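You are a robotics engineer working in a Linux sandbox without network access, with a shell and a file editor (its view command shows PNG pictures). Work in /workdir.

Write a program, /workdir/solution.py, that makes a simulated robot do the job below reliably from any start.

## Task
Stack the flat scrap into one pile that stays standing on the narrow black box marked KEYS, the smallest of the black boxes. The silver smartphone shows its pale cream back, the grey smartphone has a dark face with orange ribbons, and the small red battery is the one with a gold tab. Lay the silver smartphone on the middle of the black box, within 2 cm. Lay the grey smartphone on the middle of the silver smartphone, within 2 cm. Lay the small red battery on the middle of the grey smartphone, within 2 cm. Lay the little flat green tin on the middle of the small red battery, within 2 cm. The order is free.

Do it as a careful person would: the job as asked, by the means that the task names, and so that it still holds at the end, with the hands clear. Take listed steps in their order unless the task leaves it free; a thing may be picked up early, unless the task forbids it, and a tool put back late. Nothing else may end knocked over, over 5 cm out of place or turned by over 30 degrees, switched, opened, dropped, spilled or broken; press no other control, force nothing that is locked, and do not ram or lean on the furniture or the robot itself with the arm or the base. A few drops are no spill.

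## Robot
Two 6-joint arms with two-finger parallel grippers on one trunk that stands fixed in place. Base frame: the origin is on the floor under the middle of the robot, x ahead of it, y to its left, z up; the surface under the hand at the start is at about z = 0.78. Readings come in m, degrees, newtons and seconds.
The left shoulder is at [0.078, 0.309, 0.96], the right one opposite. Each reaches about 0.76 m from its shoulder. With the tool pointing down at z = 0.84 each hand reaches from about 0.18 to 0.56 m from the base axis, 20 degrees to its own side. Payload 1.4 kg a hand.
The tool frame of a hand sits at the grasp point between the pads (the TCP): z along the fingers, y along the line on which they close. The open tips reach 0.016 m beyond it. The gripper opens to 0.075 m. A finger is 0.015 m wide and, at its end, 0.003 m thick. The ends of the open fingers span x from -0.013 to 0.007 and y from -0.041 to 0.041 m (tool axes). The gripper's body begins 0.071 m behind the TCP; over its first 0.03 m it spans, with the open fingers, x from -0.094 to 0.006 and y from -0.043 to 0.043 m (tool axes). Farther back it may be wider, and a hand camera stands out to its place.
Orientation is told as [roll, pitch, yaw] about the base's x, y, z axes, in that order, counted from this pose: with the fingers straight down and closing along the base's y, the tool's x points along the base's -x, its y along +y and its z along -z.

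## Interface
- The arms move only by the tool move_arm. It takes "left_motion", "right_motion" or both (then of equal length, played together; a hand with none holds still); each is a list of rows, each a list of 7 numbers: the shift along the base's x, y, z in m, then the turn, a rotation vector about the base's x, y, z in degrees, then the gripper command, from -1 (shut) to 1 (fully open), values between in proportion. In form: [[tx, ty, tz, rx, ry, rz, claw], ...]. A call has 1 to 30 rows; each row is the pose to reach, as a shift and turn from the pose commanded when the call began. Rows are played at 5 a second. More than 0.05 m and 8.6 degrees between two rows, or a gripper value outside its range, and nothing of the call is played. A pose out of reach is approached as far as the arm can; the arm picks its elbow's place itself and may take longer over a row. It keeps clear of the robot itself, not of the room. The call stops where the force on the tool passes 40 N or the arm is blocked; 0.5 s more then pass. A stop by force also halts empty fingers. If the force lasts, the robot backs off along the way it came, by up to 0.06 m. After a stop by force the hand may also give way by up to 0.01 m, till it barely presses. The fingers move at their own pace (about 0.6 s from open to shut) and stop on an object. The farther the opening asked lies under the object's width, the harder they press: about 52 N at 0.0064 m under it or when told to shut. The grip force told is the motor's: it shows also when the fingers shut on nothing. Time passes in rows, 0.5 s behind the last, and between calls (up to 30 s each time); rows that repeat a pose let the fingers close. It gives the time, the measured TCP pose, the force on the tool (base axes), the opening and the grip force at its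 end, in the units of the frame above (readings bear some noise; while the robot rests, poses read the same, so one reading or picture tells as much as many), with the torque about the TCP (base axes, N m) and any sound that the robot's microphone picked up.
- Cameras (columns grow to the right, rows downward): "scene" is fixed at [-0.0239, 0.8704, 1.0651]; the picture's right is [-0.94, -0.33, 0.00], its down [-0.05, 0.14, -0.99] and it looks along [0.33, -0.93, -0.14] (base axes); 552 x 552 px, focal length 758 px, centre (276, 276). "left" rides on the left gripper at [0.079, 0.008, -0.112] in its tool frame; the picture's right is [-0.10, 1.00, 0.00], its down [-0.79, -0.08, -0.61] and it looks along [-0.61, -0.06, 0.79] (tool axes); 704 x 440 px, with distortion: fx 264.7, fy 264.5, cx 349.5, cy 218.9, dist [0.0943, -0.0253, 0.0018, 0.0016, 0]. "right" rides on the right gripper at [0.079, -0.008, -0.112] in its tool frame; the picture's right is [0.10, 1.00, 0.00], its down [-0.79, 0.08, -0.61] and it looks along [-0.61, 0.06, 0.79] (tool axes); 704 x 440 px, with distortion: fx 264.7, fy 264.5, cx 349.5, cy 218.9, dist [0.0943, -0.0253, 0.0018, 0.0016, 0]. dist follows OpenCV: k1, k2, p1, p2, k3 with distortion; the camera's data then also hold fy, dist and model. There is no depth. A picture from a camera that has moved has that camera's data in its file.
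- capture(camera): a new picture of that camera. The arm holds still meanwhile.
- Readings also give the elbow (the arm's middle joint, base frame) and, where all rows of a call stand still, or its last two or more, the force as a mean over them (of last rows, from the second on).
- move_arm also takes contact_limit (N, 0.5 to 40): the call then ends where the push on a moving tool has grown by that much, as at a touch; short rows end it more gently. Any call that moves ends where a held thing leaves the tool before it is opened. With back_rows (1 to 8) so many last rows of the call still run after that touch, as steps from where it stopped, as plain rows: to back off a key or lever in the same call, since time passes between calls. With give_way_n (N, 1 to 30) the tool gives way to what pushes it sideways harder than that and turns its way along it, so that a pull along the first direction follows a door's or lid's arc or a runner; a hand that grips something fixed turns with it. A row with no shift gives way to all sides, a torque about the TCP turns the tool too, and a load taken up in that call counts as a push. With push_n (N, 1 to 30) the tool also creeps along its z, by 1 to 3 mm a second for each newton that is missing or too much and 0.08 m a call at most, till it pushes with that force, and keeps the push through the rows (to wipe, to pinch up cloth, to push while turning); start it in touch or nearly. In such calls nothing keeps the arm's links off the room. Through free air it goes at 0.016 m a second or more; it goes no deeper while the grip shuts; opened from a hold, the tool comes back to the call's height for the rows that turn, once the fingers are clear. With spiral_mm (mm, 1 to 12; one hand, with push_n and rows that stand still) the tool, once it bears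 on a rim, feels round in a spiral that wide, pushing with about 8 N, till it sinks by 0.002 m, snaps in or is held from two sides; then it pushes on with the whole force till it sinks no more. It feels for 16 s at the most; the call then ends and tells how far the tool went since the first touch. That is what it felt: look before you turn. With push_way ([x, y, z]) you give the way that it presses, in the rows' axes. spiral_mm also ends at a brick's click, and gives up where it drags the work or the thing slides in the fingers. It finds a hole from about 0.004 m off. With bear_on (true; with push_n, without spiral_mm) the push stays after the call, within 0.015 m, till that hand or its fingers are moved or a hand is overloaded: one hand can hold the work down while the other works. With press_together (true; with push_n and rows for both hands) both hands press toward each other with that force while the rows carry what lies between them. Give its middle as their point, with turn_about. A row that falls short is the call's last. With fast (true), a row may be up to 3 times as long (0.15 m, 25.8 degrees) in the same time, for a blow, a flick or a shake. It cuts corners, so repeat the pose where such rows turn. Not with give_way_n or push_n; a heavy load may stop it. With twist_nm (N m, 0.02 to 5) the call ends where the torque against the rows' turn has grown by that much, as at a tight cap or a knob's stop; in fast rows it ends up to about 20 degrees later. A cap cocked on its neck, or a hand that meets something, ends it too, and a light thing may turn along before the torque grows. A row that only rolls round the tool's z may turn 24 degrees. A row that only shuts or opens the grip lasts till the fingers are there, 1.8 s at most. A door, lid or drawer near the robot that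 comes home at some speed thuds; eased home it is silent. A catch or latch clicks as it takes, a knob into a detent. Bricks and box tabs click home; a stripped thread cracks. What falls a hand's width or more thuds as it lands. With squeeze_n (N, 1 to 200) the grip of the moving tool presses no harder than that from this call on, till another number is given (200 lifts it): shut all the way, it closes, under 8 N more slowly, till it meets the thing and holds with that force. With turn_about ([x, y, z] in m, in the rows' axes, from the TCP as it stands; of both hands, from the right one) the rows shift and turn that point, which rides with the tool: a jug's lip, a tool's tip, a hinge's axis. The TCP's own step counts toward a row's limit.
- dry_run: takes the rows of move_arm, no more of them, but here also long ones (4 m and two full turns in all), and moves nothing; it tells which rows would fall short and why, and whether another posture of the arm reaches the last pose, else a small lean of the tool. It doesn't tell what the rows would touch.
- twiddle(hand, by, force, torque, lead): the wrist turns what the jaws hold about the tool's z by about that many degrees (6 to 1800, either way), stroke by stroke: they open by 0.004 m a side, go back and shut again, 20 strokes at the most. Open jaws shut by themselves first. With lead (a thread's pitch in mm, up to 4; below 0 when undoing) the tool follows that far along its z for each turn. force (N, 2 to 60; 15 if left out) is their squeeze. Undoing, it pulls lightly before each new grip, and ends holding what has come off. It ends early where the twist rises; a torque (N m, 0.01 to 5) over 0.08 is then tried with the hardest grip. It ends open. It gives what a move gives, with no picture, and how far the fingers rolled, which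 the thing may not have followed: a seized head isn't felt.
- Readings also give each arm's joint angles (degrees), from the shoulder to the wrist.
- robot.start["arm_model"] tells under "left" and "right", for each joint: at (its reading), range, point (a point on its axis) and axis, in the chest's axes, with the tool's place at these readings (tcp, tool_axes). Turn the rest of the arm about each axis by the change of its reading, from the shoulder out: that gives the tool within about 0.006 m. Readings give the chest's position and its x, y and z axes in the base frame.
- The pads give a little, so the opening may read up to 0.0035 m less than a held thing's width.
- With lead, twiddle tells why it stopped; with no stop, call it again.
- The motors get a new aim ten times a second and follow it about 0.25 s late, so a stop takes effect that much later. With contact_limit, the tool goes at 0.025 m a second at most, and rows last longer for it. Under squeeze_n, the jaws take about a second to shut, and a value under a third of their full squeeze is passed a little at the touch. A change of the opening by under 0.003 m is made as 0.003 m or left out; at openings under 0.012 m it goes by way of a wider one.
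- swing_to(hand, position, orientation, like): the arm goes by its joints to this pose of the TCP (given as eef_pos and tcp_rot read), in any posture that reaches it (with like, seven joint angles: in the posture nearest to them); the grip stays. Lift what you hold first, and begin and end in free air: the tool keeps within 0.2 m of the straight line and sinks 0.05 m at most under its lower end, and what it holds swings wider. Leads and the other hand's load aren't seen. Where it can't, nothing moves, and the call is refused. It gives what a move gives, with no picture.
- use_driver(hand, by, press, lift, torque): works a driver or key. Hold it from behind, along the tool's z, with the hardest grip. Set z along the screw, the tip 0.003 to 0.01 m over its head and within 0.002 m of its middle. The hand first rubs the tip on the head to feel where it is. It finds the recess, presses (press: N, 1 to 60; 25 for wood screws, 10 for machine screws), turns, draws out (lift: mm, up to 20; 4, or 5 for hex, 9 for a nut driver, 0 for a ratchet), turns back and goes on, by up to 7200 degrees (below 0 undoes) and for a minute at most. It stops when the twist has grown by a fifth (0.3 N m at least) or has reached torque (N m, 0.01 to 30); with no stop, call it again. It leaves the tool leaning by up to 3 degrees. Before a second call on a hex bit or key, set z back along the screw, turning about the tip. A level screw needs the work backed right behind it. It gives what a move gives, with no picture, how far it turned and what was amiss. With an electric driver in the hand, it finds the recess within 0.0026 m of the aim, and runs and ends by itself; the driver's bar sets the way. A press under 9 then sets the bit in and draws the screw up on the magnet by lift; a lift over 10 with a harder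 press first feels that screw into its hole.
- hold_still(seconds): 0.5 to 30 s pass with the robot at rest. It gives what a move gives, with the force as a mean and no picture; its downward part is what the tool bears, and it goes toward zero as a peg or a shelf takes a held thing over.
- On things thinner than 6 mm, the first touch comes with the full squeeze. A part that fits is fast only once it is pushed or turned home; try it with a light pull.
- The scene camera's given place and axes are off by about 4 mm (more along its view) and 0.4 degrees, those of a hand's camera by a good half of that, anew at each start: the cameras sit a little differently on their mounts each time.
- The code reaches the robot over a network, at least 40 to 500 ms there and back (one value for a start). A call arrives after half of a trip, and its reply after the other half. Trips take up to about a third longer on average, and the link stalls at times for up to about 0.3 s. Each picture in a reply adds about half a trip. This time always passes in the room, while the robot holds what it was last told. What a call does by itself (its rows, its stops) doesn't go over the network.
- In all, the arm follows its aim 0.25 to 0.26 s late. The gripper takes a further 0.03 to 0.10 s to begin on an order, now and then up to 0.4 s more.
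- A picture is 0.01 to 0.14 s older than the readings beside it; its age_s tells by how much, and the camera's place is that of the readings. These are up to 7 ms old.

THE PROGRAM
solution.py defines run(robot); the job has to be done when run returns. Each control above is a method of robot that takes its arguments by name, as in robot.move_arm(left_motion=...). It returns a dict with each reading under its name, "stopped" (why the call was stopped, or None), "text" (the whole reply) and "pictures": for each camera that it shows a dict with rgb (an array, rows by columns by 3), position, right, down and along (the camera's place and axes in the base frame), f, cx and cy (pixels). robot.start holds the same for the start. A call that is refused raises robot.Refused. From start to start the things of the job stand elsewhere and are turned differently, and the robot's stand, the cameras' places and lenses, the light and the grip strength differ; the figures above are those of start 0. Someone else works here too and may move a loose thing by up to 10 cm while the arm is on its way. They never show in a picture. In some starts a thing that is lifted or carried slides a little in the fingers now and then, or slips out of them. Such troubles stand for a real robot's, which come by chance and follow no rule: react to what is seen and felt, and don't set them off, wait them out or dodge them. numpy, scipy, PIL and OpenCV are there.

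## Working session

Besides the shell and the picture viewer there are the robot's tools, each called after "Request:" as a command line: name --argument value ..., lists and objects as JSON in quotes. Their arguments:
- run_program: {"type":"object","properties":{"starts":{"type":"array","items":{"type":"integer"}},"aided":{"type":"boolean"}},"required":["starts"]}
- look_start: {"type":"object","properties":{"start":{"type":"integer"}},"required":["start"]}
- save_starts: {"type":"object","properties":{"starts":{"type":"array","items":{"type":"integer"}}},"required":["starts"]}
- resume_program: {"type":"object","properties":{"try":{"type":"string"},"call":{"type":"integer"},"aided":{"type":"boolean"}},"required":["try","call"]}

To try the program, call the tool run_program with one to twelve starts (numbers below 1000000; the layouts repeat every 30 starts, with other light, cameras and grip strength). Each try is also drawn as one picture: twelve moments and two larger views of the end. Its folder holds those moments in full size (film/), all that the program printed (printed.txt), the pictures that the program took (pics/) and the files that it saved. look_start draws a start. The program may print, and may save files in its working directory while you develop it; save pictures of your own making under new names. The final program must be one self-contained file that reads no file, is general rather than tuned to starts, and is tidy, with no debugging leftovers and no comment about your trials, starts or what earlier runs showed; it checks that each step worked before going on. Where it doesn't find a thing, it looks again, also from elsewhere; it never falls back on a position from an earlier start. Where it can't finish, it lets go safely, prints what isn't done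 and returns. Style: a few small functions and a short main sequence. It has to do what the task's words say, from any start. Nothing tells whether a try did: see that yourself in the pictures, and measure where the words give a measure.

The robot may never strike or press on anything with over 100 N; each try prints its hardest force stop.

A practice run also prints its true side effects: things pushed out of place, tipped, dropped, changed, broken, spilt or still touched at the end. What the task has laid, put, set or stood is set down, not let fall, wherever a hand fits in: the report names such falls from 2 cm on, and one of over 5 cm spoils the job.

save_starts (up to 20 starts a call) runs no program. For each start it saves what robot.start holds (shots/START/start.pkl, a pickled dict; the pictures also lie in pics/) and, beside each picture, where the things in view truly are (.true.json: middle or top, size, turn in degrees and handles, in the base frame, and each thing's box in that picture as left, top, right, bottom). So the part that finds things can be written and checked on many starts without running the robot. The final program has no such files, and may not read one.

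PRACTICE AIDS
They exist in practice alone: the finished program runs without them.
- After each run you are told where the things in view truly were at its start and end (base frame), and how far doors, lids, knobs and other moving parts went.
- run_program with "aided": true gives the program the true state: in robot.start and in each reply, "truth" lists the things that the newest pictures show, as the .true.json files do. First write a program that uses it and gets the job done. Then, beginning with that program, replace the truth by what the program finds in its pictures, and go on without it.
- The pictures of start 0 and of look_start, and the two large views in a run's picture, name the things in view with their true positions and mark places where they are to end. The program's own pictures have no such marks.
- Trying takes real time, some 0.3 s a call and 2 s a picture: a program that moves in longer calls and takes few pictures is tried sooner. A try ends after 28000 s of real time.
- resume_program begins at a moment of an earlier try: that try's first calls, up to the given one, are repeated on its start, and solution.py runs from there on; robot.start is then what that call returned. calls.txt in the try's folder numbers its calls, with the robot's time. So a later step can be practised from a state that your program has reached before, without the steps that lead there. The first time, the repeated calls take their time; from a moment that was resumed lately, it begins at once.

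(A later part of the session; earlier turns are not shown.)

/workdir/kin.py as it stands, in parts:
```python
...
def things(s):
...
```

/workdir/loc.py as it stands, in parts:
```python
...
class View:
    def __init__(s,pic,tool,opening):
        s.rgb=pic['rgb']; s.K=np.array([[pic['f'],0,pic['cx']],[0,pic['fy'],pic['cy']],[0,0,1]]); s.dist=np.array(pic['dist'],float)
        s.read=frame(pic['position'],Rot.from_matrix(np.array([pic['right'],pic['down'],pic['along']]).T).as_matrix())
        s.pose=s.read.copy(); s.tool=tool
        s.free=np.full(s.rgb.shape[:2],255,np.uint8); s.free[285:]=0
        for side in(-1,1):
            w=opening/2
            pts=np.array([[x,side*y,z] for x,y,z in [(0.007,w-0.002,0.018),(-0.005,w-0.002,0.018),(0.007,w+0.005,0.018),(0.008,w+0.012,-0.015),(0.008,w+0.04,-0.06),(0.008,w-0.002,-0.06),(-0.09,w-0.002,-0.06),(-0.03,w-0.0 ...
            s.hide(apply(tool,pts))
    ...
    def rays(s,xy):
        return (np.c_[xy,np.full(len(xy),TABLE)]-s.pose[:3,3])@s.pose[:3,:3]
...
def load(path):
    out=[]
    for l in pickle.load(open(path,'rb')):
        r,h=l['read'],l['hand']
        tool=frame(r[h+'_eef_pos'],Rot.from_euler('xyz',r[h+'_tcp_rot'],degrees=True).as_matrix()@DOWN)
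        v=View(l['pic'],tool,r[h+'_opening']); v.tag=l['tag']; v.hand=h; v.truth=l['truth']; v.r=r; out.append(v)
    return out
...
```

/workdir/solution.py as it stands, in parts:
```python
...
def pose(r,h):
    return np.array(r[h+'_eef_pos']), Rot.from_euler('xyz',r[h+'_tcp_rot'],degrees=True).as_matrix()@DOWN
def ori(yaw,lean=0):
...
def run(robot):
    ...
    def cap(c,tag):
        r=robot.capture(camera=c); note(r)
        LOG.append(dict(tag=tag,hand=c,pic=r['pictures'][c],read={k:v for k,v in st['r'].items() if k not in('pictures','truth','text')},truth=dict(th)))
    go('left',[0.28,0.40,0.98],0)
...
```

View /workdir/viz/a.png

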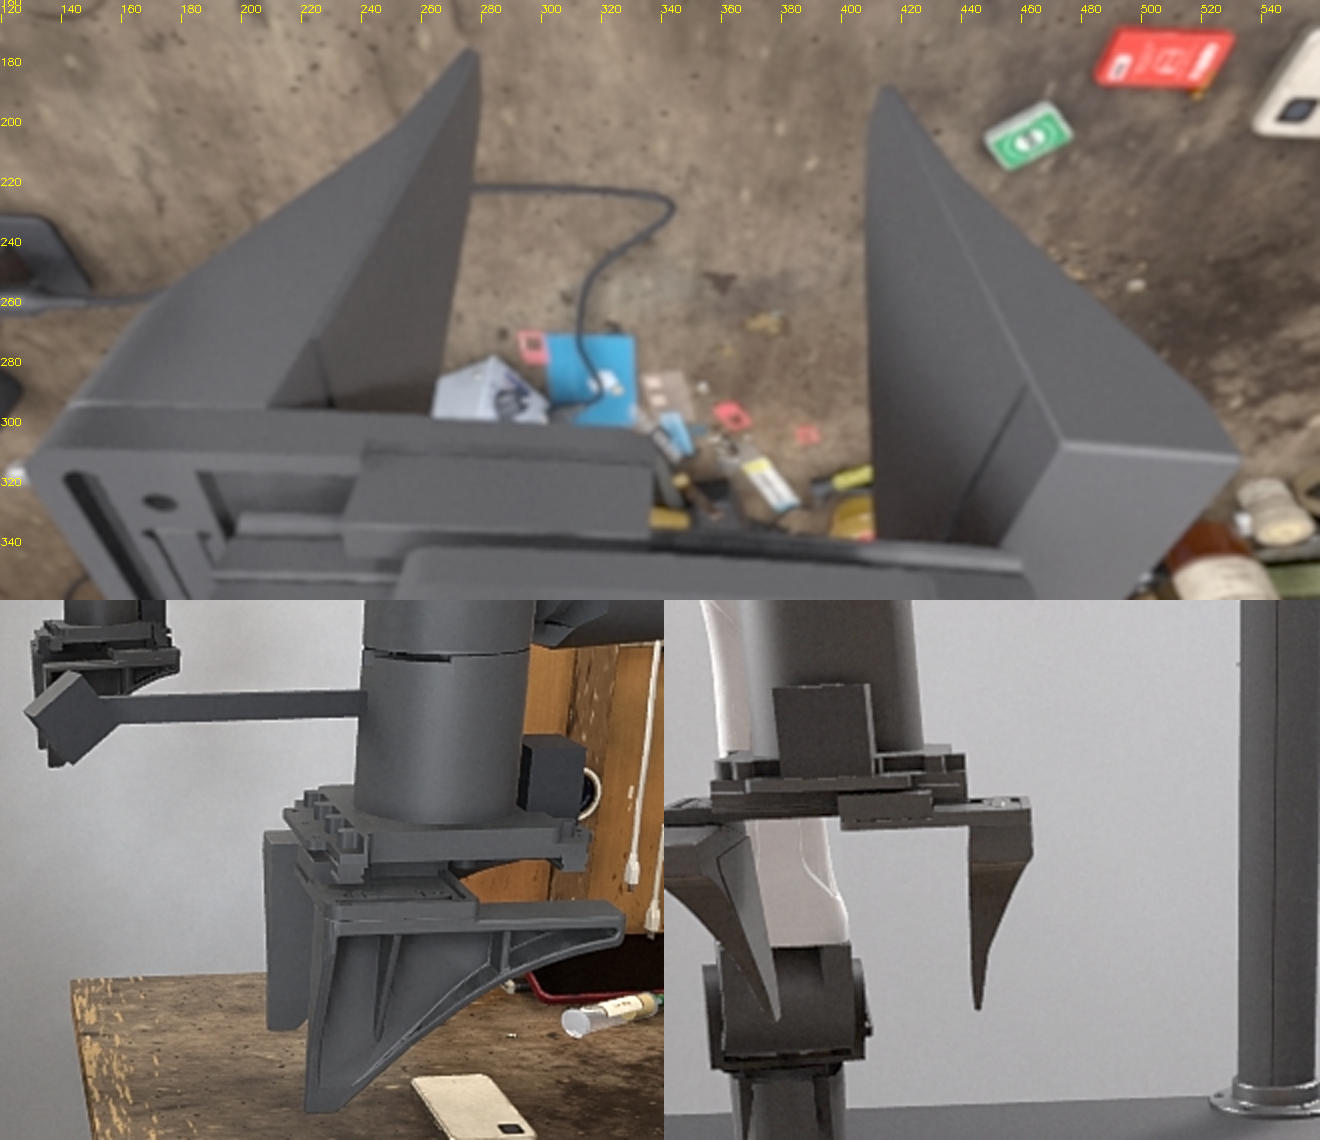

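```bash
cd /workdir; cat > main.py <<'E'
"""Stacks two phones, a battery and a tin on the narrow black box.

The arms' readings are off by degrees, so every hand picture is located against the wood grain of
the bench, and the things are found in it by fitting small painted models of them.
Poses are 4 x 4 matrices in the base frame; a thing's pose is that of the middle of its top face.
"""
import itertools

import cv2
import numpy as np
from scipy.optimize import least_squares
from scipy.spatial.transform import Rotation

BENCH = 0.78
PILE = ["box", "silver phone", "grey phone", "battery", "tin"]
SIZE = {"box": (0.056, 0.024, 0.020), "silver phone": (0.094, 0.052, 0.008),
        "grey phone": (0.090, 0.050, 0.0105), "battery": (0.044, 0.024, 0.005), "tin": (0.029, 0.021, 0.006)}
BELOW = dict(zip(PILE[1:], PILE))
SHIFT = {"battery": (0.013, -0.003)}  # off the middle, clear of the grey phone's arched ribbon
SURE = 0.5  # the least likeness at which a model counts as seen


class Setback(Exception):
    """A step did not go as planned."""


# ---------------------------------------------------------------- geometry

def frame(position, turn=np.eye(3)):
    pose = np.eye(4)
    pose[:3, :3], pose[:3, 3] = turn, position
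    return pose


def level(x, y, z, yaw=0):
    return frame([x, y, z], Rotation.from_euler("z", yaw, degrees=True).as_matrix())


def apply(pose, points):
    return points @ pose[:3, :3].T + pose[:3, 3]


def nudge(pose, step):
    """The pose shifted by step[:3] and turned by the rotation vector step[3:]."""
    return frame(pose[:3, 3] + step[:3], Rotation.from_rotvec(step[3:]).as_matrix() @ pose[:3, :3])


def offset(pose, origin):
    """The step that nudges origin to pose."""
    turn = Rotation.from_matrix(pose[:3, :3] @ origin[:3, :3].T)
    return np.r_[pose[:3, 3] - origin[:3, 3], turn.as_rotvec()]


def raised(pose, height):
    return level(0, 0, height) @ pose


def apart(a, b):
    return np.linalg.norm(a[:2, 3] - b[:2, 3])


def mesh(xs, ys, z):
    return np.dstack(np.meshgrid(xs, ys, [z], indexing="ij")).astype(np.float32)


inv = np.linalg.inv


# ---------------------------------------------------------------- the hand's shape

DOWN = np.diag([-1.0, 1.0, -1.0])
WIDE = 0.075
TIP = np.array([0.007, 0, 0.016])
FINGER = [(0.016, -0.004, 0.003), (-0.004, -0.024, 0.005), (-0.022, -0.044, 0.009),
          (-0.042, -0.094, 0.022), (-0.071, -0.094, 0.024)]  # z, x of the back edge, thickness


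def hand_pose(position, yaw=0, lean=0, roll=0):
    return frame(position, Rotation.from_euler("ZYX", [yaw, -lean, roll], degrees=True).as_matrix() @ DOWN)


def finger_points(opening, side):
    zs = np.linspace(FINGER[-1][0], FINGER[0][0], 23)
    z, back, thick = np.array(FINGER[::-1]).T
    return np.array([(x, side * (opening / 2 + y), h)
                     for h in zs for x in np.linspace(TIP[0], np.interp(h, z, back), 7)
                     for y in (0, np.interp(h, z, thick))])


def hand_points(opening):
    camera = np.array(list(itertools.product((0.06, 0.105), (-0.025, 0.025), (-0.135, -0.095))))
    return np.vstack([finger_points(opening, -1), finger_points(opening, 1), camera])


def grip_pose(name, turn, lean):
    """The hand's pose in a thing's frame, with the finger tips level with its underside."""
    hand = hand_pose([0, 0, 0], 0, lean)
    return level(0, 0, -SIZE[name][2], turn) @ level(*([-0.005, 0, 0] - apply(hand, TIP))) @ hand


def grip_width(name, grip):
    return SIZE[name][int(abs(grip[1, 1]) > 0.7)]


# ---------------------------------------------------------------- locating the pictures

SIFT = cv2.SIFT_create(2500, contrastThreshold=0.02, enable_precise_upscale=True)
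MAP = mesh(np.arange(0.15, 0.75, 0.001), np.arange(-0.55, 0.5, 0.001), BENCH)


def masked_blur(image, mask, sigma):
    return cv2.GaussianBlur(image * mask, None, sigma) / np.maximum(cv2.GaussianBlur(mask, None, sigma), 1e-3)


class View:
    """A hand picture, the pose it was taken from, and the part of it that the hand leaves free."""

    def __init__(self, picture, hand, opening, error):
        self.picture = picture
        axes = Rotation.from_matrix(np.array([picture[k] for k in ("right", "down", "along")]).T)
        self.read = frame(picture["position"], axes.as_matrix())
        self.mount = inv(self.read) @ hand
        self.pose = nudge(hand, error) @ inv(self.mount)
        self.free = np.zeros(picture["rgb"].shape[:2], np.uint8)
        self.free[:int(picture["cy"] + 0.25 * picture["fy"])] = 1
        for side in (-1, 1):
            finger = finger_points(opening, side)
            for part in (finger[finger[:, 2] > -0.025], finger[finger[:, 2] < -0.02]):
                self.hide(apply(self.hand(), part))
        self.find_grain()

    def hand(self):
        return self.pose @ self.mount

    def project(self, points):
        p = self.picture
        x, y, z = np.moveaxis(apply(inv(self.pose).astype(np.float32), points.astype(np.float32)), -1, 0)
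        x, y = x / np.maximum(z, 1e-3), y / np.maximum(z, 1e-3)
        k1, k2, p1, p2 = map(float, p["dist"][:4])
        r2 = np.minimum(x * x + y * y, 2.6)
        bend = 1 + r2 * (k1 + k2 * r2) + 2 * p1 * y + 2 * p2 * x
        return np.stack([(x * bend + p2 * r2) * p["f"] + p["cx"], (y * bend + p1 * r2) * p["fy"] + p["cy"]], -1)

    def hide(self, points):
        hull = cv2.convexHull(self.project(points).round().astype(np.int32))
        cv2.fillConvexPoly(self.free, hull, 0)
        cv2.polylines(self.free, [hull], True, 0, 9)

    def sample(self, points):
        """The colours seen at a grid of points, and which of the points are in free view."""
        pixels = self.project(points).astype(np.float32)
        return (cv2.remap(self.picture["rgb"], pixels, None, cv2.INTER_LINEAR),
                cv2.remap(self.free, pixels, None, cv2.INTER_NEAREST) > 0)

    def find_grain(self):
        rgb, seen = self.sample(MAP)
        grey = np.log(cv2.cvtColor(rgb, cv2.COLOR_RGB2GRAY).astype(np.float32) + 8)
        grain = (grey - masked_blur(grey, seen.astype(np.float32), 8)) * seen
        grain = np.clip(128 + 400 * grain, 0, 255).astype(np.uint8)
        spots = SIFT.detect(grain, cv2.erode(seen.astype(np.uint8), np.ones((7, 7), np.uint8)))
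        spots = list({spot.pt: spot for spot in spots}.values())
        for spot in spots:
            spot.angle = 0
        spots, self.marks = SIFT.compute(grain, spots)
        places = np.array([(spot.pt[1], spot.pt[0], 0) for spot in spots]).reshape(-1, 3) * 0.001 + MAP[0, 0]
        self.rays = apply(inv(self.pose), places)


def on_bench(camera, rays):
    ways = rays @ camera[:3, :3].T
    return camera[:2, 3] + ways[:, :2] * (BENCH - camera[2, 3]) / ways[:, 2:]


def shared_rays(a, b):
    """The rays of two views that meet the same specks of the bench, or None."""
    if min(len(a.rays), len(b.rays)) < 12:
        return None
    pairs = [p for p, q in cv2.BFMatcher().knnMatch(a.marks, b.marks, 2) if p.distance < 0.8 * q.distance]
    rays_a, rays_b = a.rays[[p.queryIdx for p in pairs]], b.rays[[p.trainIdx for p in pairs]]
    at_a, at_b = on_bench(a.pose, rays_a), on_bench(b.pose, rays_b)
    near = np.flatnonzero(np.linalg.norm(at_a - at_b, axis=1) < 0.09)
    if len(near) < 12:
        return None
    good = near[cv2.findHomography(at_a[near], at_b[near], cv2.RANSAC, 0.0015)[1].ravel() > 0]
    return (rays_a[good], rays_b[good]) if len(good) >= 12 else None


def align(views, fixed=()):
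    """Corrects the views' poses till all agree on the bench. Returns the specks that they share."""
    every = [*views, *fixed]
    links = [(i, j, rays) for i in range(len(views)) for j in range(i + 1, len(every))
             if (rays := shared_rays(every[i], every[j]))]
    if not links:
        return np.zeros((0, 2))
    doubt = np.tile([0.004] * 3 + [0.07] * 3, len(views))

    def misfit(steps):
        poses = [nudge(v.read, s) for v, s in zip(views, steps.reshape(-1, 6))] + [v.pose for v in fixed]
        gaps = [(on_bench(poses[i], a) - on_bench(poses[j], b)) / (poses[i][2, 3] + poses[j][2, 3] - 2 * BENCH)
                for i, j, (a, b) in links]
        return np.r_[steps / doubt, np.vstack(gaps).ravel() / 0.0015]

    first = np.concatenate([offset(v.pose, v.read) for v in views])
    steps = least_squares(misfit, first, loss="soft_l1", x_scale=doubt, max_nfev=30).x
    for view, step in zip(views, steps.reshape(-1, 6)):
        view.pose = nudge(view.read, step)
    return np.vstack([on_bench(every[i].pose, a) for i, _, (a, _) in links])


# ---------------------------------------------------------------- the things' looks (millimetres)

def outline(length, width, radius, at=(0, 0, 0)):
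    angles = np.radians([quarter * 90 + a for quarter in range(4) for a in (0, 30, 60, 90)])
    corners = np.repeat([(1, 1), (-1, 1), (-1, -1), (1, -1)], 4, axis=0) * [length / 2 - radius, width / 2 - radius]
    return np.c_[corners + radius * np.c_[np.cos(angles), np.sin(angles)], np.zeros(16)] + at


def slab(top, depth, colour, side_colour):
    foot = top - [0, 0, depth]
    return [(side_colour, np.array([foot[i - 1], foot[i], top[i], top[i - 1]])) for i in range(16)] + [(colour, top)]


def side_labels(colour, x0, x1, y, z0, z1):
    label = np.array([[x0, -y, z0], [x1, -y, z0], [x1, -y, z1], [x0, -y, z1]], float)
    return [(colour, label), (colour, label * [-1, -1, 1])]


def ribbon(colour, line, width):
    half = np.array([width / 2, 0, 0])
    strips = [np.array([a - half, a + half, b + half, b - half]) for a, b in zip(line, line[1:])]
    return [(colour, face) for strip in strips for face in (strip, strip[::-1])]


WOOD, ORANGE = (95, 80, 65), (190, 115, 30)
ARCH = np.linspace([-19, -3, 0], [-10, 25, 0], 9) + np.outer(np.sin(np.linspace(0, np.pi, 9)), [0, 0, 13])
FACES = {
    "box": slab(outline(56, 24, 0), 20, (62, 64, 70), (26, 27, 30))
    + [((140, 140, 140), outline(18, 5, 0, (-5, 6.5, 0))), ((90, 91, 95), outline(36, 9, 0, (-3, -2.5, 0)))]
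    + side_labels((65, 65, 65), -22, 6, 12, -14, -6) + side_labels((110, 110, 115), 12, 24, 12, -16, -4),
    "silver phone": slab(outline(94, 52, 7), 8, (215, 200, 178), (130, 115, 95))
    + [((45, 45, 48), outline(14, 14, 3, (35, 13.5, 0)))],
    "grey phone": slab(outline(90, 50, 6, (2, 0, -3.5)), 7, (80, 75, 68), (70, 62, 50))
    + slab(outline(85, 49, 3), 3.5, (140, 140, 140), (110, 110, 110))
    + [((25, 28, 34), outline(82.5, 46.5, 2)), (ORANGE, outline(39, 9.6, 0, (-20.5, -16.4, 0)))]
    + ribbon(ORANGE, ARCH, 8.5),
    "battery": slab(outline(44, 24, 0.5), 5, (230, 60, 52), (185, 35, 30))
    + [((215, 190, 190), outline(5.6, 11.5, 0, (16, 4.3, 0))), ((240, 190, 185), outline(4, 16, 0, (-15.7, 0, 0)))],
    "tin": slab(outline(29.5, 21.5, 2.5), 6, (190, 200, 195), (160, 160, 155))
    + [((50, 155, 95), outline(27.5, 19.5, 1.5)), ((190, 205, 200), outline(10, 10, 5))],
}


def paint(faces, eye, half):
    """A model as it shows from the eye on the plane of its top, and the area that it covers there."""
    rgb = np.full((6 * half[0] + 3, 6 * half[1] + 3, 3), WOOD, np.uint8)
    area = np.zeros(rgb.shape[:2], np.uint8)
    for colour, face in faces:
        flat = eye[:2] + (face[:, :2] - eye[:2]) * eye[2] / (eye[2] - face[:, 2:])
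        if cv2.contourArea(flat.astype(np.float32), True) > 0:
            corners = [((flat + half)[:, ::-1] * 3 + 1).round().astype(np.int32)]
            cv2.fillPoly(rgb, corners, colour)
            cv2.fillPoly(area, corners, 1)
    area = cv2.dilate(area[1::3, 1::3], cv2.getStructuringElement(cv2.MORPH_ELLIPSE, (11, 11)))
    return cv2.resize(rgb, area.shape[::-1], interpolation=cv2.INTER_AREA), area > 0


def contrast(rgb, seen, fine, coarse):
    """Local differences of brightness and hue, which outlast a change of light."""
    mix = np.float32([[1 / 3, 1 / 3, 1 / 3], [1.5, -1.5, 0], [1, 1, -2]])
    tones = cv2.transform(cv2.log(rgb.astype(np.float32) + 20), mix)
    mask = np.dstack([seen] * 3).astype(np.float32)
    return np.tanh((masked_blur(tones, mask, fine) - masked_blur(tones, mask, coarse)) / 0.25) * mask


def unit(values):
    return values.ravel() / (np.linalg.norm(values) + 1e-6)


# ---------------------------------------------------------------- finding the things

LYING, STACKED, LOOSE = (0, 1, 5), (0, 1, 2, 5), range(6)  # the ways in which a fit may move a model


def fit_once(views, name, pose, ways, blur):
    half = (np.array(SIZE[name][:2]) * 500 + SIZE[name][2] * 1000 + 10).astype(int)
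    grid = mesh(np.arange(-half[0], half[0] + 1), np.arange(-half[1], half[1] + 1), 0) / 1000
    steps = np.diag([0.0004] * 3 + [0.015] * 3)[list(ways)]
    parts, wanted = [], []
    for view in views:
        rgb, area = paint(FACES[name], apply(inv(pose), view.pose[:3, 3]) * 1000, half)
        seen = view.sample(apply(pose, grid))[1]
        if (seen & area).sum() > 0.5 * area.sum():
            parts.append((view, seen, seen & area))
            wanted.append(unit(contrast(rgb, seen, *blur)[seen & area]))
    if not parts:
        return pose, None
    wanted = np.concatenate(wanted)

    def shown(step):
        points = apply(pose @ nudge(np.eye(4), step), grid)
        return np.concatenate([unit(contrast(v.sample(points)[0], seen, *blur)[used]) for v, seen, used in parts])

    for _ in range(5):
        now = shown(np.zeros(6))
        likeness = now @ wanted / len(parts)
        slopes = np.array([shown(step) - shown(-step) for step in steps]).T / 2
        change = np.clip(np.linalg.lstsq(slopes, wanted / max(likeness, 0.5) - now, rcond=None)[0], -5, 5)
        pose = pose @ nudge(np.eye(4), change @ steps)
        if abs(change).max() < 0.2:
            break
    return pose, likeness


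def fit(views, name, pose, ways=LYING):
    """The nearby pose at which a thing's model matches best, and its likeness (None if out of view)."""
    for blur in (2, 7), (1, 4), (1, 4):
        pose, likeness = fit_once(views, name, pose, ways, blur)
    return pose, likeness


def guesses(views, name, z):
    """The likeliest few poses of a thing whose top is at this height."""
    grid = mesh(np.arange(0.2, 0.69, 0.002), np.arange(-0.42, 0.42, 0.002), z)
    total, weights = np.zeros(grid.shape, np.float32), np.full(grid.shape[:2], 1e-6, np.float32)
    for view in views:
        rgb, seen = view.sample(grid)
        weight = seen / np.linalg.norm(grid - view.pose[:3, 3], axis=2) ** 6
        total += contrast(rgb, seen, 0.8, 3) * weight[..., None]
        weights += weight
    top = total / weights[..., None]
    half = np.full(2, 2 * int(np.hypot(*SIZE[name][:2]) * 250 + 4))
    scores = []
    for yaw in range(0, 360, 10):
        turned = [(colour, apply(level(0, 0, 0, yaw), face)) for colour, face in FACES[name]]
        rgb, area = paint(turned, np.array([0, 0, 1e4]), half)
        model, area = (contrast(rgb, np.ones_like(area), 1.6, 6) * area[..., None])[::2, ::2], area[::2, ::2]
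        match = sum(cv2.filter2D(top[..., c], -1, model[..., c]) for c in range(3))
        energy = cv2.filter2D((top ** 2).sum(2) + 0.02, -1, area.astype(np.float32))
        scores.append(match / np.linalg.norm(model) / np.sqrt(energy))
    scores = np.array(scores)
    for _ in range(4):
        k, i, j = np.unravel_index(scores.argmax(), scores.shape)
        scores[np.arange(k - 3, k + 4) % 36, max(i - 5, 0):i + 6, max(j - 5, 0):j + 6] = 0
        yield level(*grid[i, j], 10 * k)


def pile_top(name):
    return BENCH + sum(SIZE[n][2] for n in PILE[:PILE.index(name) + 1])


def find(views, name, heights):
    """A thing's pose at one of these heights anywhere on the bench, or None."""
    fits = [fit(views, name, guess) for z in heights for guess in guesses(views, name, z)]
    pose, likeness = max(fits, key=lambda f: f[1] or 0)
    return pose if (likeness or 0) > SURE else None


# ---------------------------------------------------------------- the arms

class Arm:
    """One arm, commanded in true poses: it keeps the error of its readings as last seen."""

    def __init__(self, robot, name, side):
        self.robot, self.name, self.side = robot, name, side
        self.base = np.array([0.06, 0.3 * side, 0.96])
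        self.reply = robot.start
        self.error = np.zeros(6)
        self.opening = WIDE
        self.held = self.grip = None

    def read_pose(self):
        roll, pitch, yaw = self.reply[self.name + "_tcp_rot"]
        return hand_pose(self.reply[self.name + "_eef_pos"], yaw, -pitch, roll)

    def pose(self):
        return nudge(self.read_pose(), self.error)

    def gap(self):
        return self.reply[self.name + "_opening"]

    def strain(self, pose):
        """How near a pose is to the end of the arm's reach; beyond 1 it is too near."""
        pose = nudge(pose, -self.error)
        wrist = apply(pose, np.array([-0.044, 0, -0.166])) - self.base
        radius = np.linalg.norm(wrist[:2])
        out = wrist[:2] / radius
        pitch = np.arctan2(pose[2, 2], pose[:2, 2] @ out)
        r, z = radius - 0.02 - 0.074 * np.cos(pitch), wrist[2] - 0.074 * np.sin(pitch)
        stretch = np.hypot(r, z) / 0.516
        bend = np.degrees(np.arctan2(z, r) - np.arccos(min(stretch, 1)) - pitch)
        twist = np.degrees(np.arccos(np.clip(pose[:3, 0] @ np.r_[out * np.sin(pitch), -np.cos(pitch)], -1, 1)))
        return max((stretch - 0.88) / 0.105, (bend - 80) / 19, (twist - 100) / 12, 0)

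    def within_reach(self, pose):
        """The pose, drawn in toward the arm's base as far as the reach needs."""
        inward = unit(self.base[:2] - pose[:2, 3])
        nearer = (level(*(inward * d), 0) @ pose for d in np.arange(0, 0.2, 0.002))
        return next((p for p in nearer if self.strain(p) <= 1), pose)

    def play(self, poses, **options):
        """Plays poses as steps from where the hand is now."""
        origin = self.pose()
        for first in range(0, len(poses), 25):
            steps = [offset(pose, origin) for pose in poses[first:first + 25]]
            rows = [[*s[:3], *np.degrees(s[3:]), 2 * self.opening / WIDE - 1] for s in steps]
            self.reply = self.robot.move_arm(**{self.name + "_motion": rows}, **options)
            if self.reply["stopped"]:
                raise Setback(f"the {self.name} arm {self.reply['stopped']}")
            origin = poses[first:first + 25][-1]

    def move(self, goal, pace=0.03, anywhere=False):
        """Moves along a straight line, which is bent inward where it leaves the reach."""
        ends = [np.r_[p[:3, 3], Rotation.from_matrix(p[:3, :3] @ DOWN).as_euler("ZYX", degrees=True) * [1, -1, 1]]
                for p in (self.pose(), goal)]
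        way = ends[1] - ends[0]
        count = int(max(np.linalg.norm(way[:3]) / pace, np.abs(way[3:]).sum() / 7)) + 1
        line = [hand_pose(p[:3], *p[3:]) for p in np.linspace(*ends, count + 1)[1:]]
        if anywhere:
            line = [self.within_reach(p) for p in line]
        self.play(line + line[-1:])

    def settle(self, goal, tries=4):
        """Moves to a pose and takes up what the soft joints leave over."""
        for _ in range(tries):
            self.move(goal, 0.012)
            rest = offset(goal, self.pose())
            if np.linalg.norm(rest[:3]) < 0.0015 and np.linalg.norm(rest[3:]) < 0.012:
                break

    def travel(self, goal, height):
        """Goes up, over and down, with the finger tips at least this high over the bench."""
        def aloft(pose):
            return raised(pose, max(0, BENCH + height - apply(pose, TIP)[2]))

        start = aloft(self.pose())
        for _ in range(3):
            if start[2, 3] - self.pose()[2, 3] > 0.005:
                self.move(start, 0.015, anywhere=True)
        self.move(aloft(goal), anywhere=True)

    def set_opening(self, opening, **options):
        self.opening = min(opening, WIDE)
        self.play([self.pose()] * 6, **options)

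    def touch_down(self, goal, slack):
        """Lowers the hand to about this pose till it bears on something."""
        for height in 0.009, 0.006, 0.004:
            self.move(raised(goal, height), 0.004)
        stalls = 0
        while stalls < 2:
            before = self.pose()
            if before[2, 3] < goal[2, 3] - slack:
                raise Setback("nothing bears the hand")
            self.play([raised(before, -0.002)] * 2)
            stalls = stalls + 1 if before[2, 3] - self.pose()[2, 3] < 0.0006 else 0
        if self.pose()[2, 3] > goal[2, 3] + slack:
            raise Setback("something is in the hand's way")

    def view(self):
        picture = self.robot.capture(camera=self.name)["pictures"][self.name]
        return View(picture, self.read_pose(), self.gap(), self.error)

    def park(self):
        rest = hand_pose([0.28, 0.42 * self.side, 0.98])
        if apart(self.pose(), rest) > 0.05:
            self.travel(rest, 0.1)


# ---------------------------------------------------------------- planning

def blocks(things, but=()):
    """The things as upright blocks: pose of the top, and half length and width."""
    found = [(pose, np.array(SIZE[name][:2]) / 2) for name, pose in things.items() if name not in but]
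    if "grey phone" in things and "grey phone" not in but:
        found.append((things["grey phone"] @ level(-0.0145, 0.011, 0.014, -18), np.array([0.004, 0.015])))
    return found


def clearance(points, obstacles):
    gaps = [np.linalg.norm(np.maximum(np.c_[abs(p[:, :2]) - half, p[:, 2]], 0), axis=1).min()
            for pose, half in obstacles for p in [apply(inv(pose), points)]]
    return min(gaps, default=1)


def underside(name):
    length, width, depth = SIZE[name]
    return mesh(np.linspace(-length, length, 13) / 2, np.linspace(-width, width, 9) / 2, -depth).reshape(-1, 3)


def pose_cost(arm, hand, opening, obstacles):
    strain = arm.strain(raised(hand, 0.015))
    if strain > 1:
        return np.inf
    room = clearance(apply(hand, hand_points(opening)), obstacles)
    return np.inf if room < 0.002 else 3 * strain ** 2 + 300 * max(0.008 - room, 0)


def pile_goal(things, name, turn):
    return things[BELOW[name]] @ level(*SHIFT.get(name, (0, 0)), SIZE[name][2], turn)


def place_options(things, name, arm, grip):
    """The costs of the turns at which a thing in this grip can go on the pile."""
    obstacles = blocks(things, but=[name])
    del obstacles[[n for n in things if n != name].index(BELOW[name])]
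    obstacles = [(pose, half) for pose, half in obstacles if pose[2, 3] > things[BELOW[name]][2, 3] - 0.003]
    for turn in range(0, 360, 15):
        goal = pile_goal(things, name, turn)
        cost = pose_cost(arm, goal @ grip, min(grip_width(name, grip) + 0.022, WIDE), obstacles)
        if cost < np.inf and clearance(apply(goal, underside(name)), obstacles) > 0.002:
            yield cost + 2 * abs(np.sin(np.radians(turn))), turn


def pick_options(things, name, arms):
    """The costs of the arms and grips that can take a thing."""
    turns = range(0, 360, 90 if SIZE[name][0] < 0.06 else 180)
    for arm, turn, lean in itertools.product(arms, turns, (0, 10, 20, 30)):
        grip = grip_pose(name, turn, lean)
        cost = pose_cost(arm, things[name] @ grip, grip_width(name, grip) + 0.012, blocks(things, but=[name]))
        if cost < np.inf:
            yield cost + lean / 10 + (turn % 180) / 90, arm, grip


def cheapest(options):
    return min(options, key=lambda option: option[0], default=None)


def direct_plan(things, name, arms):
    return cheapest((pick + place, arm, grip, turn) for pick, arm, grip in pick_options(things, name, arms)
                    for place, turn in place_options(things, name, arm, grip))


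# ---------------------------------------------------------------- the job

class Job:
    def __init__(self, robot):
        self.arms = [Arm(robot, "right", -1), Arm(robot, "left", 1)]
        self.map = []
        self.things = {}

    def look(self, arm):
        view = arm.view()
        if len(align([view], self.map)):
            arm.error = offset(view.hand(), arm.read_pose())
        return view

    def survey(self):
        views = []
        self.arms[1].park()
        for arm in self.arms:
            for x, y, z, lean in (0.32, 0.05, 0.97, 0), (0.44, 0.13, 0.96, 10), (0.30, 0.24, 0.98, 0):
                arm.travel(hand_pose([x, y * arm.side, z], 0, lean), 0.1)
                views.append(arm.view())
            arm.park()
        align(views, self.map)
        self.map = self.map or views
        for arm, view in zip(self.arms, views[::3]):
            arm.error = offset(view.hand(), view.read @ view.mount)
        for name in PILE:
            self.things[name] = find(views, name, [BENCH + SIZE[name][2]])

    def confirm(self, view, name):
        pose, likeness = fit([view], name, self.things[name])
        if likeness is None:
            return
        if likeness < SURE:
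            pose = find([view], name, [self.things[name][2, 3]])
            if pose is not None:
                self.things[name] = pose
            raise Setback(f"the {name} has moved")
        self.things[name] = pose

    def pick(self, name, arm, grip):
        for other in self.arms:
            if other is not arm:
                other.park()
        width = grip_width(name, grip)
        arm.opening = min(width + 0.016, WIDE)
        arm.travel(self.things[name] @ grip, 0.075)
        for height in 0.035, 0.015:
            self.confirm(self.look(arm), name)
            arm.settle(arm.within_reach(raised(self.things[name] @ grip, height)))
        self.confirm(self.look(arm), name)
        arm.touch_down(self.things[name] @ grip, 0.007)
        self.confirm(self.look(arm), name)
        arm.set_opening(0)
        view = self.look(arm)
        self.confirm(view, name)
        arm.held, arm.grip = name, inv(self.things[name]) @ view.hand()
        arm.move(raised(arm.pose(), 0.02), 0.006, anywhere=True)
        self.check_hold(arm, self.look(arm))

    def check_hold(self, arm, view):
        pose, likeness = fit([view], arm.held, view.hand() @ inv(arm.grip), LOOSE)
        if (likeness or 0) < SURE:
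            raise Setback(f"the {arm.held} is not in the hand")
        view.hide(apply(pose, np.vstack([face for _, face in FACES[arm.held]]) / 1000))

    def place(self, arm, turn):
        name, support = arm.held, BELOW[arm.held]
        height = max(pose[2, 3] for pose, _ in blocks(self.things, but=[name])) - BENCH + 0.02
        goal = pile_goal(self.things, name, turn) @ arm.grip
        aside = min((goal @ level(-0.03, y, 0) for y in (-0.07, 0.07)), key=lambda p: np.linalg.norm(p[:3, 3] - arm.base))
        aside[2, 3] = goal[2, 3]
        arm.travel(aside, height)
        view = self.look(arm)
        self.check_hold(arm, view)
        self.confirm(view, support)
        arm.travel(pile_goal(self.things, name, turn) @ arm.grip, height)
        for height in 0.018, 0.013:
            arm.settle(arm.within_reach(raised(pile_goal(self.things, name, turn) @ arm.grip, height)))
            view = self.look(arm)
            self.check_hold(arm, view)
        goal = pile_goal(self.things, name, turn)
        arm.touch_down(goal @ arm.grip, 0.007)
        self.check_hold(arm, self.look(arm))
        arm.set_opening(grip_width(name, arm.grip) + 0.022)
        self.things[name] = goal
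        arm.held = None
        arm.travel(arm.pose(), goal[2, 3] - BENCH + 0.035)
        self.confirm(self.look(arm), name)


def run(robot):
    job = Job(robot)
    job.survey()
    for name in PILE[1:]:
        _, arm, grip, turn = direct_plan(job.things, name, job.arms)
        job.pick(name, arm, grip)
        job.place(arm, turn)
    for arm in job.arms:
        arm.park()
E
cat > tail.py <<'E'


# ======== development logging ========
import pickle as _pk, time as _tm, sys as _sys
np.set_printoptions(precision=1, suppress=True, linewidth=200)
_U = np.array([1e3] * 3 + [57.3] * 3)
_S = {'n': 0, 'views': [], 'truth': {}}
def _p6(T):
    return np.r_[T[:3, 3] * 1e3, Rotation.from_matrix(T[:3, :3]).as_euler('ZYX', degrees=True)]
def _who(k=2):
    f = _sys._getframe(k); o = []
    while f and len(o) < 3:
        if not f.f_code.co_name.startswith(('_', '<')): o.append(f.f_code.co_name)
        f = f.f_back
    return '<'.join(o)
_play = Arm.play
def _lplay(self, poses, **o):
    b = self.pose()
    try: _play(self, poses, **o)
    finally:
        _S['n'] += 1; r = self.reply
        print(f"  #{_S['n']} t{r['clock']} {self.name[0]} {_who()} n{len(poses)} ask{offset(poses[-1], b)[:3]*1e3} rest{offset(self.pose(), poses[-1])*_U} z{(apply(self.pose(), TIP)[2]-BENCH)*1e3:.1f} F{r[self.name+'_wrist_force']} o{r[self.name+'_opening']} g{r[self.name+'_gripper_force']}", *[f'{k}:{v}' for k, v in r.items() if 'sound' in k or 'heard' in k])
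Arm.play = _lplay
_view = Arm.view
def _lview(self):
    v = _view(self); _S['n'] += 1; v.n = _S['n']; v.arm = self.name; v.free0 = v.free.copy(); v.held = (self.held, self.grip); _S['views'].append(v); return v
Arm.view = _lview
_align = align
def align(views, fixed=()):
    b = [v.hand() for v in views]; out = _align(views, fixed)
    if len(views) == 1: print(f"LOOK #{views[0].n} specks {len(out)} change{offset(views[0].hand(), b[0])*_U} err{offset(views[0].hand(), views[0].read @ views[0].mount)*_U} tipz {(apply(views[0].hand(), TIP)[2]-BENCH)*1e3:.1f}")
    return out
_fit = fit
def fit(views, name, pose, ways=LYING):
    T, s = _fit(views, name, pose, ways)
    if not _who().startswith('find'):
        print(f"  FIT {_who()} {name} s={s if s is None else round(float(s), 2)} own-frame change{offset(inv(pose) @ T, np.eye(4))*_U} at{_p6(T)}")
    views[0].__dict__.setdefault('fits', []).append((name, pose, T, s, _who()))
    return T, s
_find = find
def find(views, name, *a):
    T = _find(views, name, *a); print('FIND', name, len(views), None if T is None else _p6(T)); return T
_pick = Job.pick
def _lpick(self, name, arm, grip, *a):
    print('PICK', name, arm.name, Rotation.from_matrix(grip[:3, :3] @ DOWN).as_euler('ZYX', degrees=True), 'strain', round(arm.strain(self.things[name] @ grip), 2)); return _pick(self, name, arm, grip, *a)
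Job.pick = _lpick
_run = run
def run(robot):
    try: _run(robot)
    finally:
        print('CPU', _tm.process_time(), 'calls', _S['n'], 'pictures', len(_S['views']))
        _pk.dump([{**{k: x for k, x in v.__dict__.items() if k not in ('picture', 'free', 'free0')}, 'picture': {**v.picture, 'rgb': cv2.imencode('.png', v.picture['rgb'])[1]}, 'free': cv2.imencode('.png', v.free0)[1]} for v in _S['views']], open('views.pkl', 'wb'))
E
cat main.py tail.py > solution.py; python3 -c "
import main,kin,pickle,numpy as np
st=pickle.load(open('shots/0/start.pkl','rb'))
class R: start=st
j=main.Job(R); a=j.arms[0]; k=kin.Kin(st,'right')
for p,y,l in [([.5,-.3,.8],0,0),([.53,-.3,.8],0,0),([.5,-.1,.8],90,0),([.55,-.15,.8],-80,20),([.58,-.05,.8],20,30),([.44,-.13,.96],0,10),([.55,-.15,.83],120,0)]:
    T=main.hand_pose(p,y,l); q,e=k.ik(T[:3,3],T[:3,:3]); print(round(a.strain(T),2),q.round(),round(e,1))
"
```

```text
0.31 [ 0. 57. 62. 61. 90.  0.] 0.0
0.86 [ 0. 67. 42. 71. 90.  0.] 0.0
0.66 [ 29.  63.  51.  67.  90. -61.] 0.0
0.95 [ 19.  69.  37.  77. 110.  99.] 0.0
0.49 [26. 61. 57. 33. 93.  5.] 0.0
0.37 [23. 34. 64. 73. 94. 23.] 0.0
0.79 [ 22.  62.  45.  73.  90. -98.] 0.0
```

Request:
run_program --starts '[0]'

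```text
start 0: the program crashed; ended at 19 s after 14 calls; force stops 0; side effects: none; picture: runs/007_start0/film.png
truly, at the start (base frame, m): old smartphone middle [0.424, 0.093, 0.784], turned -90.0 degrees; spares box middle [0.29, -0.064, 0.79], turned -162.0 degrees; old smartphone middle [0.32, -0.17, 0.783], turned -90.0 degrees; small scrap battery middle [0.417, -0.003, 0.782], turned -90.0 degrees; solder wick tin middle [0.46, -0.043, 0.783], turned 133.0 degrees; phone display middle [0.32, -0.168, 0.795], turned -93.0 degrees; iron cord middle [0.552, -0.302, 0.786]; SIM adapter middle [0.632, -0.277, 0.781], turned 4.0 degrees; station heat knob middle [0.649, -0.286, 0.807], turned to -120.0 degrees (shut -120.0, open 120.0); charging socket middle [0.555, 0.045, 0.781], turned -80.0 degrees; plastic card middle [0.665, -0.244, 0.78], turned -178.0 degrees; station power switch middle [0.685, -0.27, 0.813], turned to -10.0 degrees (shut -10.0, open 10.0); sticker film middle [0.678, -0.197, 0.781], turned -166.0 degrees; card reader middle [0.601, 0.318, 0.784], turned -178.0 degrees; charging socket middle [0.545, 0.226, 0.781], turned -40.0 degrees; SIM adapter middle [0.696, -0.154, 0.78], turned -147.0 degrees
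truly, at the end (base frame, m): old smartphone middle [0.424, 0.093, 0.784], turned -90.0 degrees; spares box middle [0.29, -0.064, 0.79], turned -162.0 degrees; old smartphone middle [0.32, -0.17, 0.783], turned -90.0 degrees; small scrap battery middle [0.417, -0.003, 0.782], turned -90.0 degrees; solder wick tin middle [0.46, -0.043, 0.783], turned 133.0 degrees; phone display middle [0.32, -0.168, 0.795], turned -93.0 degrees; soldering iron middle [0.565, -0.574, 0.811], turned 0.0 degrees; iron cord middle [0.552, -0.302, 0.786]; iron rest middle [0.565, -0.565, 0.8], turned -90.0 degrees; card reader middle [0.601, 0.318, 0.784], turned -178.0 degrees; speaker board middle [0.525, -0.7, 0.781], turned -90.0 degrees; flux syringe middle [0.628, 0.242, 0.789], turned -155.0 degrees; station heat knob middle [0.649, -0.286, 0.807], turned to -120.0 degrees (shut -120.0, open 120.0); SIM adapter middle [0.632, -0.277, 0.781], turned 4.0 degrees; smartphone middle [0.67, 0.317, 0.796], turned 2.0 degrees
truly, parts that move: station heat knob turns from -120 (shut) to 120 (open) degrees: -120 at the start, -120 to -120 on the way, -120 at the end; station power switch turns from -10 (shut) to 10 (open) degrees: -10 at the start, -10 to -10 on the way, -10 at the end
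travel<survey n6 ask[119.1 -79.2 -10.7] rest[-4.   1.7  1.3  0.   0.2 -0.6] z164.3 F[-7.2, -2.9, -3.5] o0.075 g0.1
  #5 t6.4 r move<travel<survey n7 ask[-136.  -111.7   18.7] rest[ 6.5 -1.  -1.5 -0.4 -0.7 -0.1] z182.4 F[1.9, 1.4, 1.5] o0.075 g0.1
  #7 t8.9 r move<travel<park n8 ask[ -26.5 -179.     1.5] rest[-4.8 -0.7  0.2 -0.1  0.4  0.1] z184.2 F[-2.0, 1.9, -2.6] o0.075 g0.0
  #8 t12.4 l move<travel<survey n15 ask[  43.9 -391.4  -17.6] rest[-1.3  0.2  0.9 -0.6 -0.1 -0.1] z174.9 F[-4.5, 3.8, -3.1] o0.075 g0.1
  #10 t14.5 l move<travel<survey n6 ask[121.3  79.8 -10.9] rest[-2.6  0.3  1.7  0.2  0.5  0.4] z164.8 F[-6.8, 3.2, -2.5] o0.075 g0.0
  #12 t16.8 l move<travel<survey n7 ask[-137.4  109.7   18.3] rest[ 6.3 -1.1 -5.2  0.7 -0.6 -0.1] z178.7 F[3.8, -0.9, 1.8] o0.075 g0.1
  #14 t19.3 l move<travel<park n8 ask[-26.3 181.1   5.2] rest[-4.6  0.6  3.   0.4  0.3 -0.1] z187.0 F[-3.1, -1.3, -2.3] o0.075 g0.1
FIND box 6 None
FIND silver phone 6 None
FIND grey phone 6 None
FIND battery 6 None
FIND tin 6 None
CPU 12.461608915 calls 14 pictures 6
Traceback (most recent call last):
  File "solution.py", line 681, in run
    try: _run(robot)
         ~~~~^^^^^^^
  File "solution.py", line 628, in run
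    _, arm, grip, turn = direct_plan(job.things, name, job.arms)
                         ~~~~~~~~~~~^^^^^^^^^^^^^^^^^^^^^^^^^^^^
  File "solution.py", line 529, in direct_plan
    return cheapest((pick + place, arm, grip, turn) for pick, arm, grip in pick_options(things, name, arms)
  File "solution.py", line 525, in cheapest
    return min(options, key=lambda option: option[0], default=None)
  File "solution.py", line 529, in <genexpr>
    return cheapest((pick + place, arm, grip, turn) for pick, arm, grip in pick_options(things, name, arms)
                                                                           ~~~~~~~~~~~~^^^^^^^^^^^^^^^^^^^^
  File "solution.py", line 519, in pick_options
    cost = pose_cost(arm, things[name] @ grip, grip_width(name, grip) + 0.012, blocks(things, but=[name]))
                          ~~~~~~~~~~~~~^~~~~~
ValueError: matmul: Input operand 0 does not have enough dimensions (has 0, gufunc core with signature (n?,k),(k,m?)->(n?,m?) requires 1)
```

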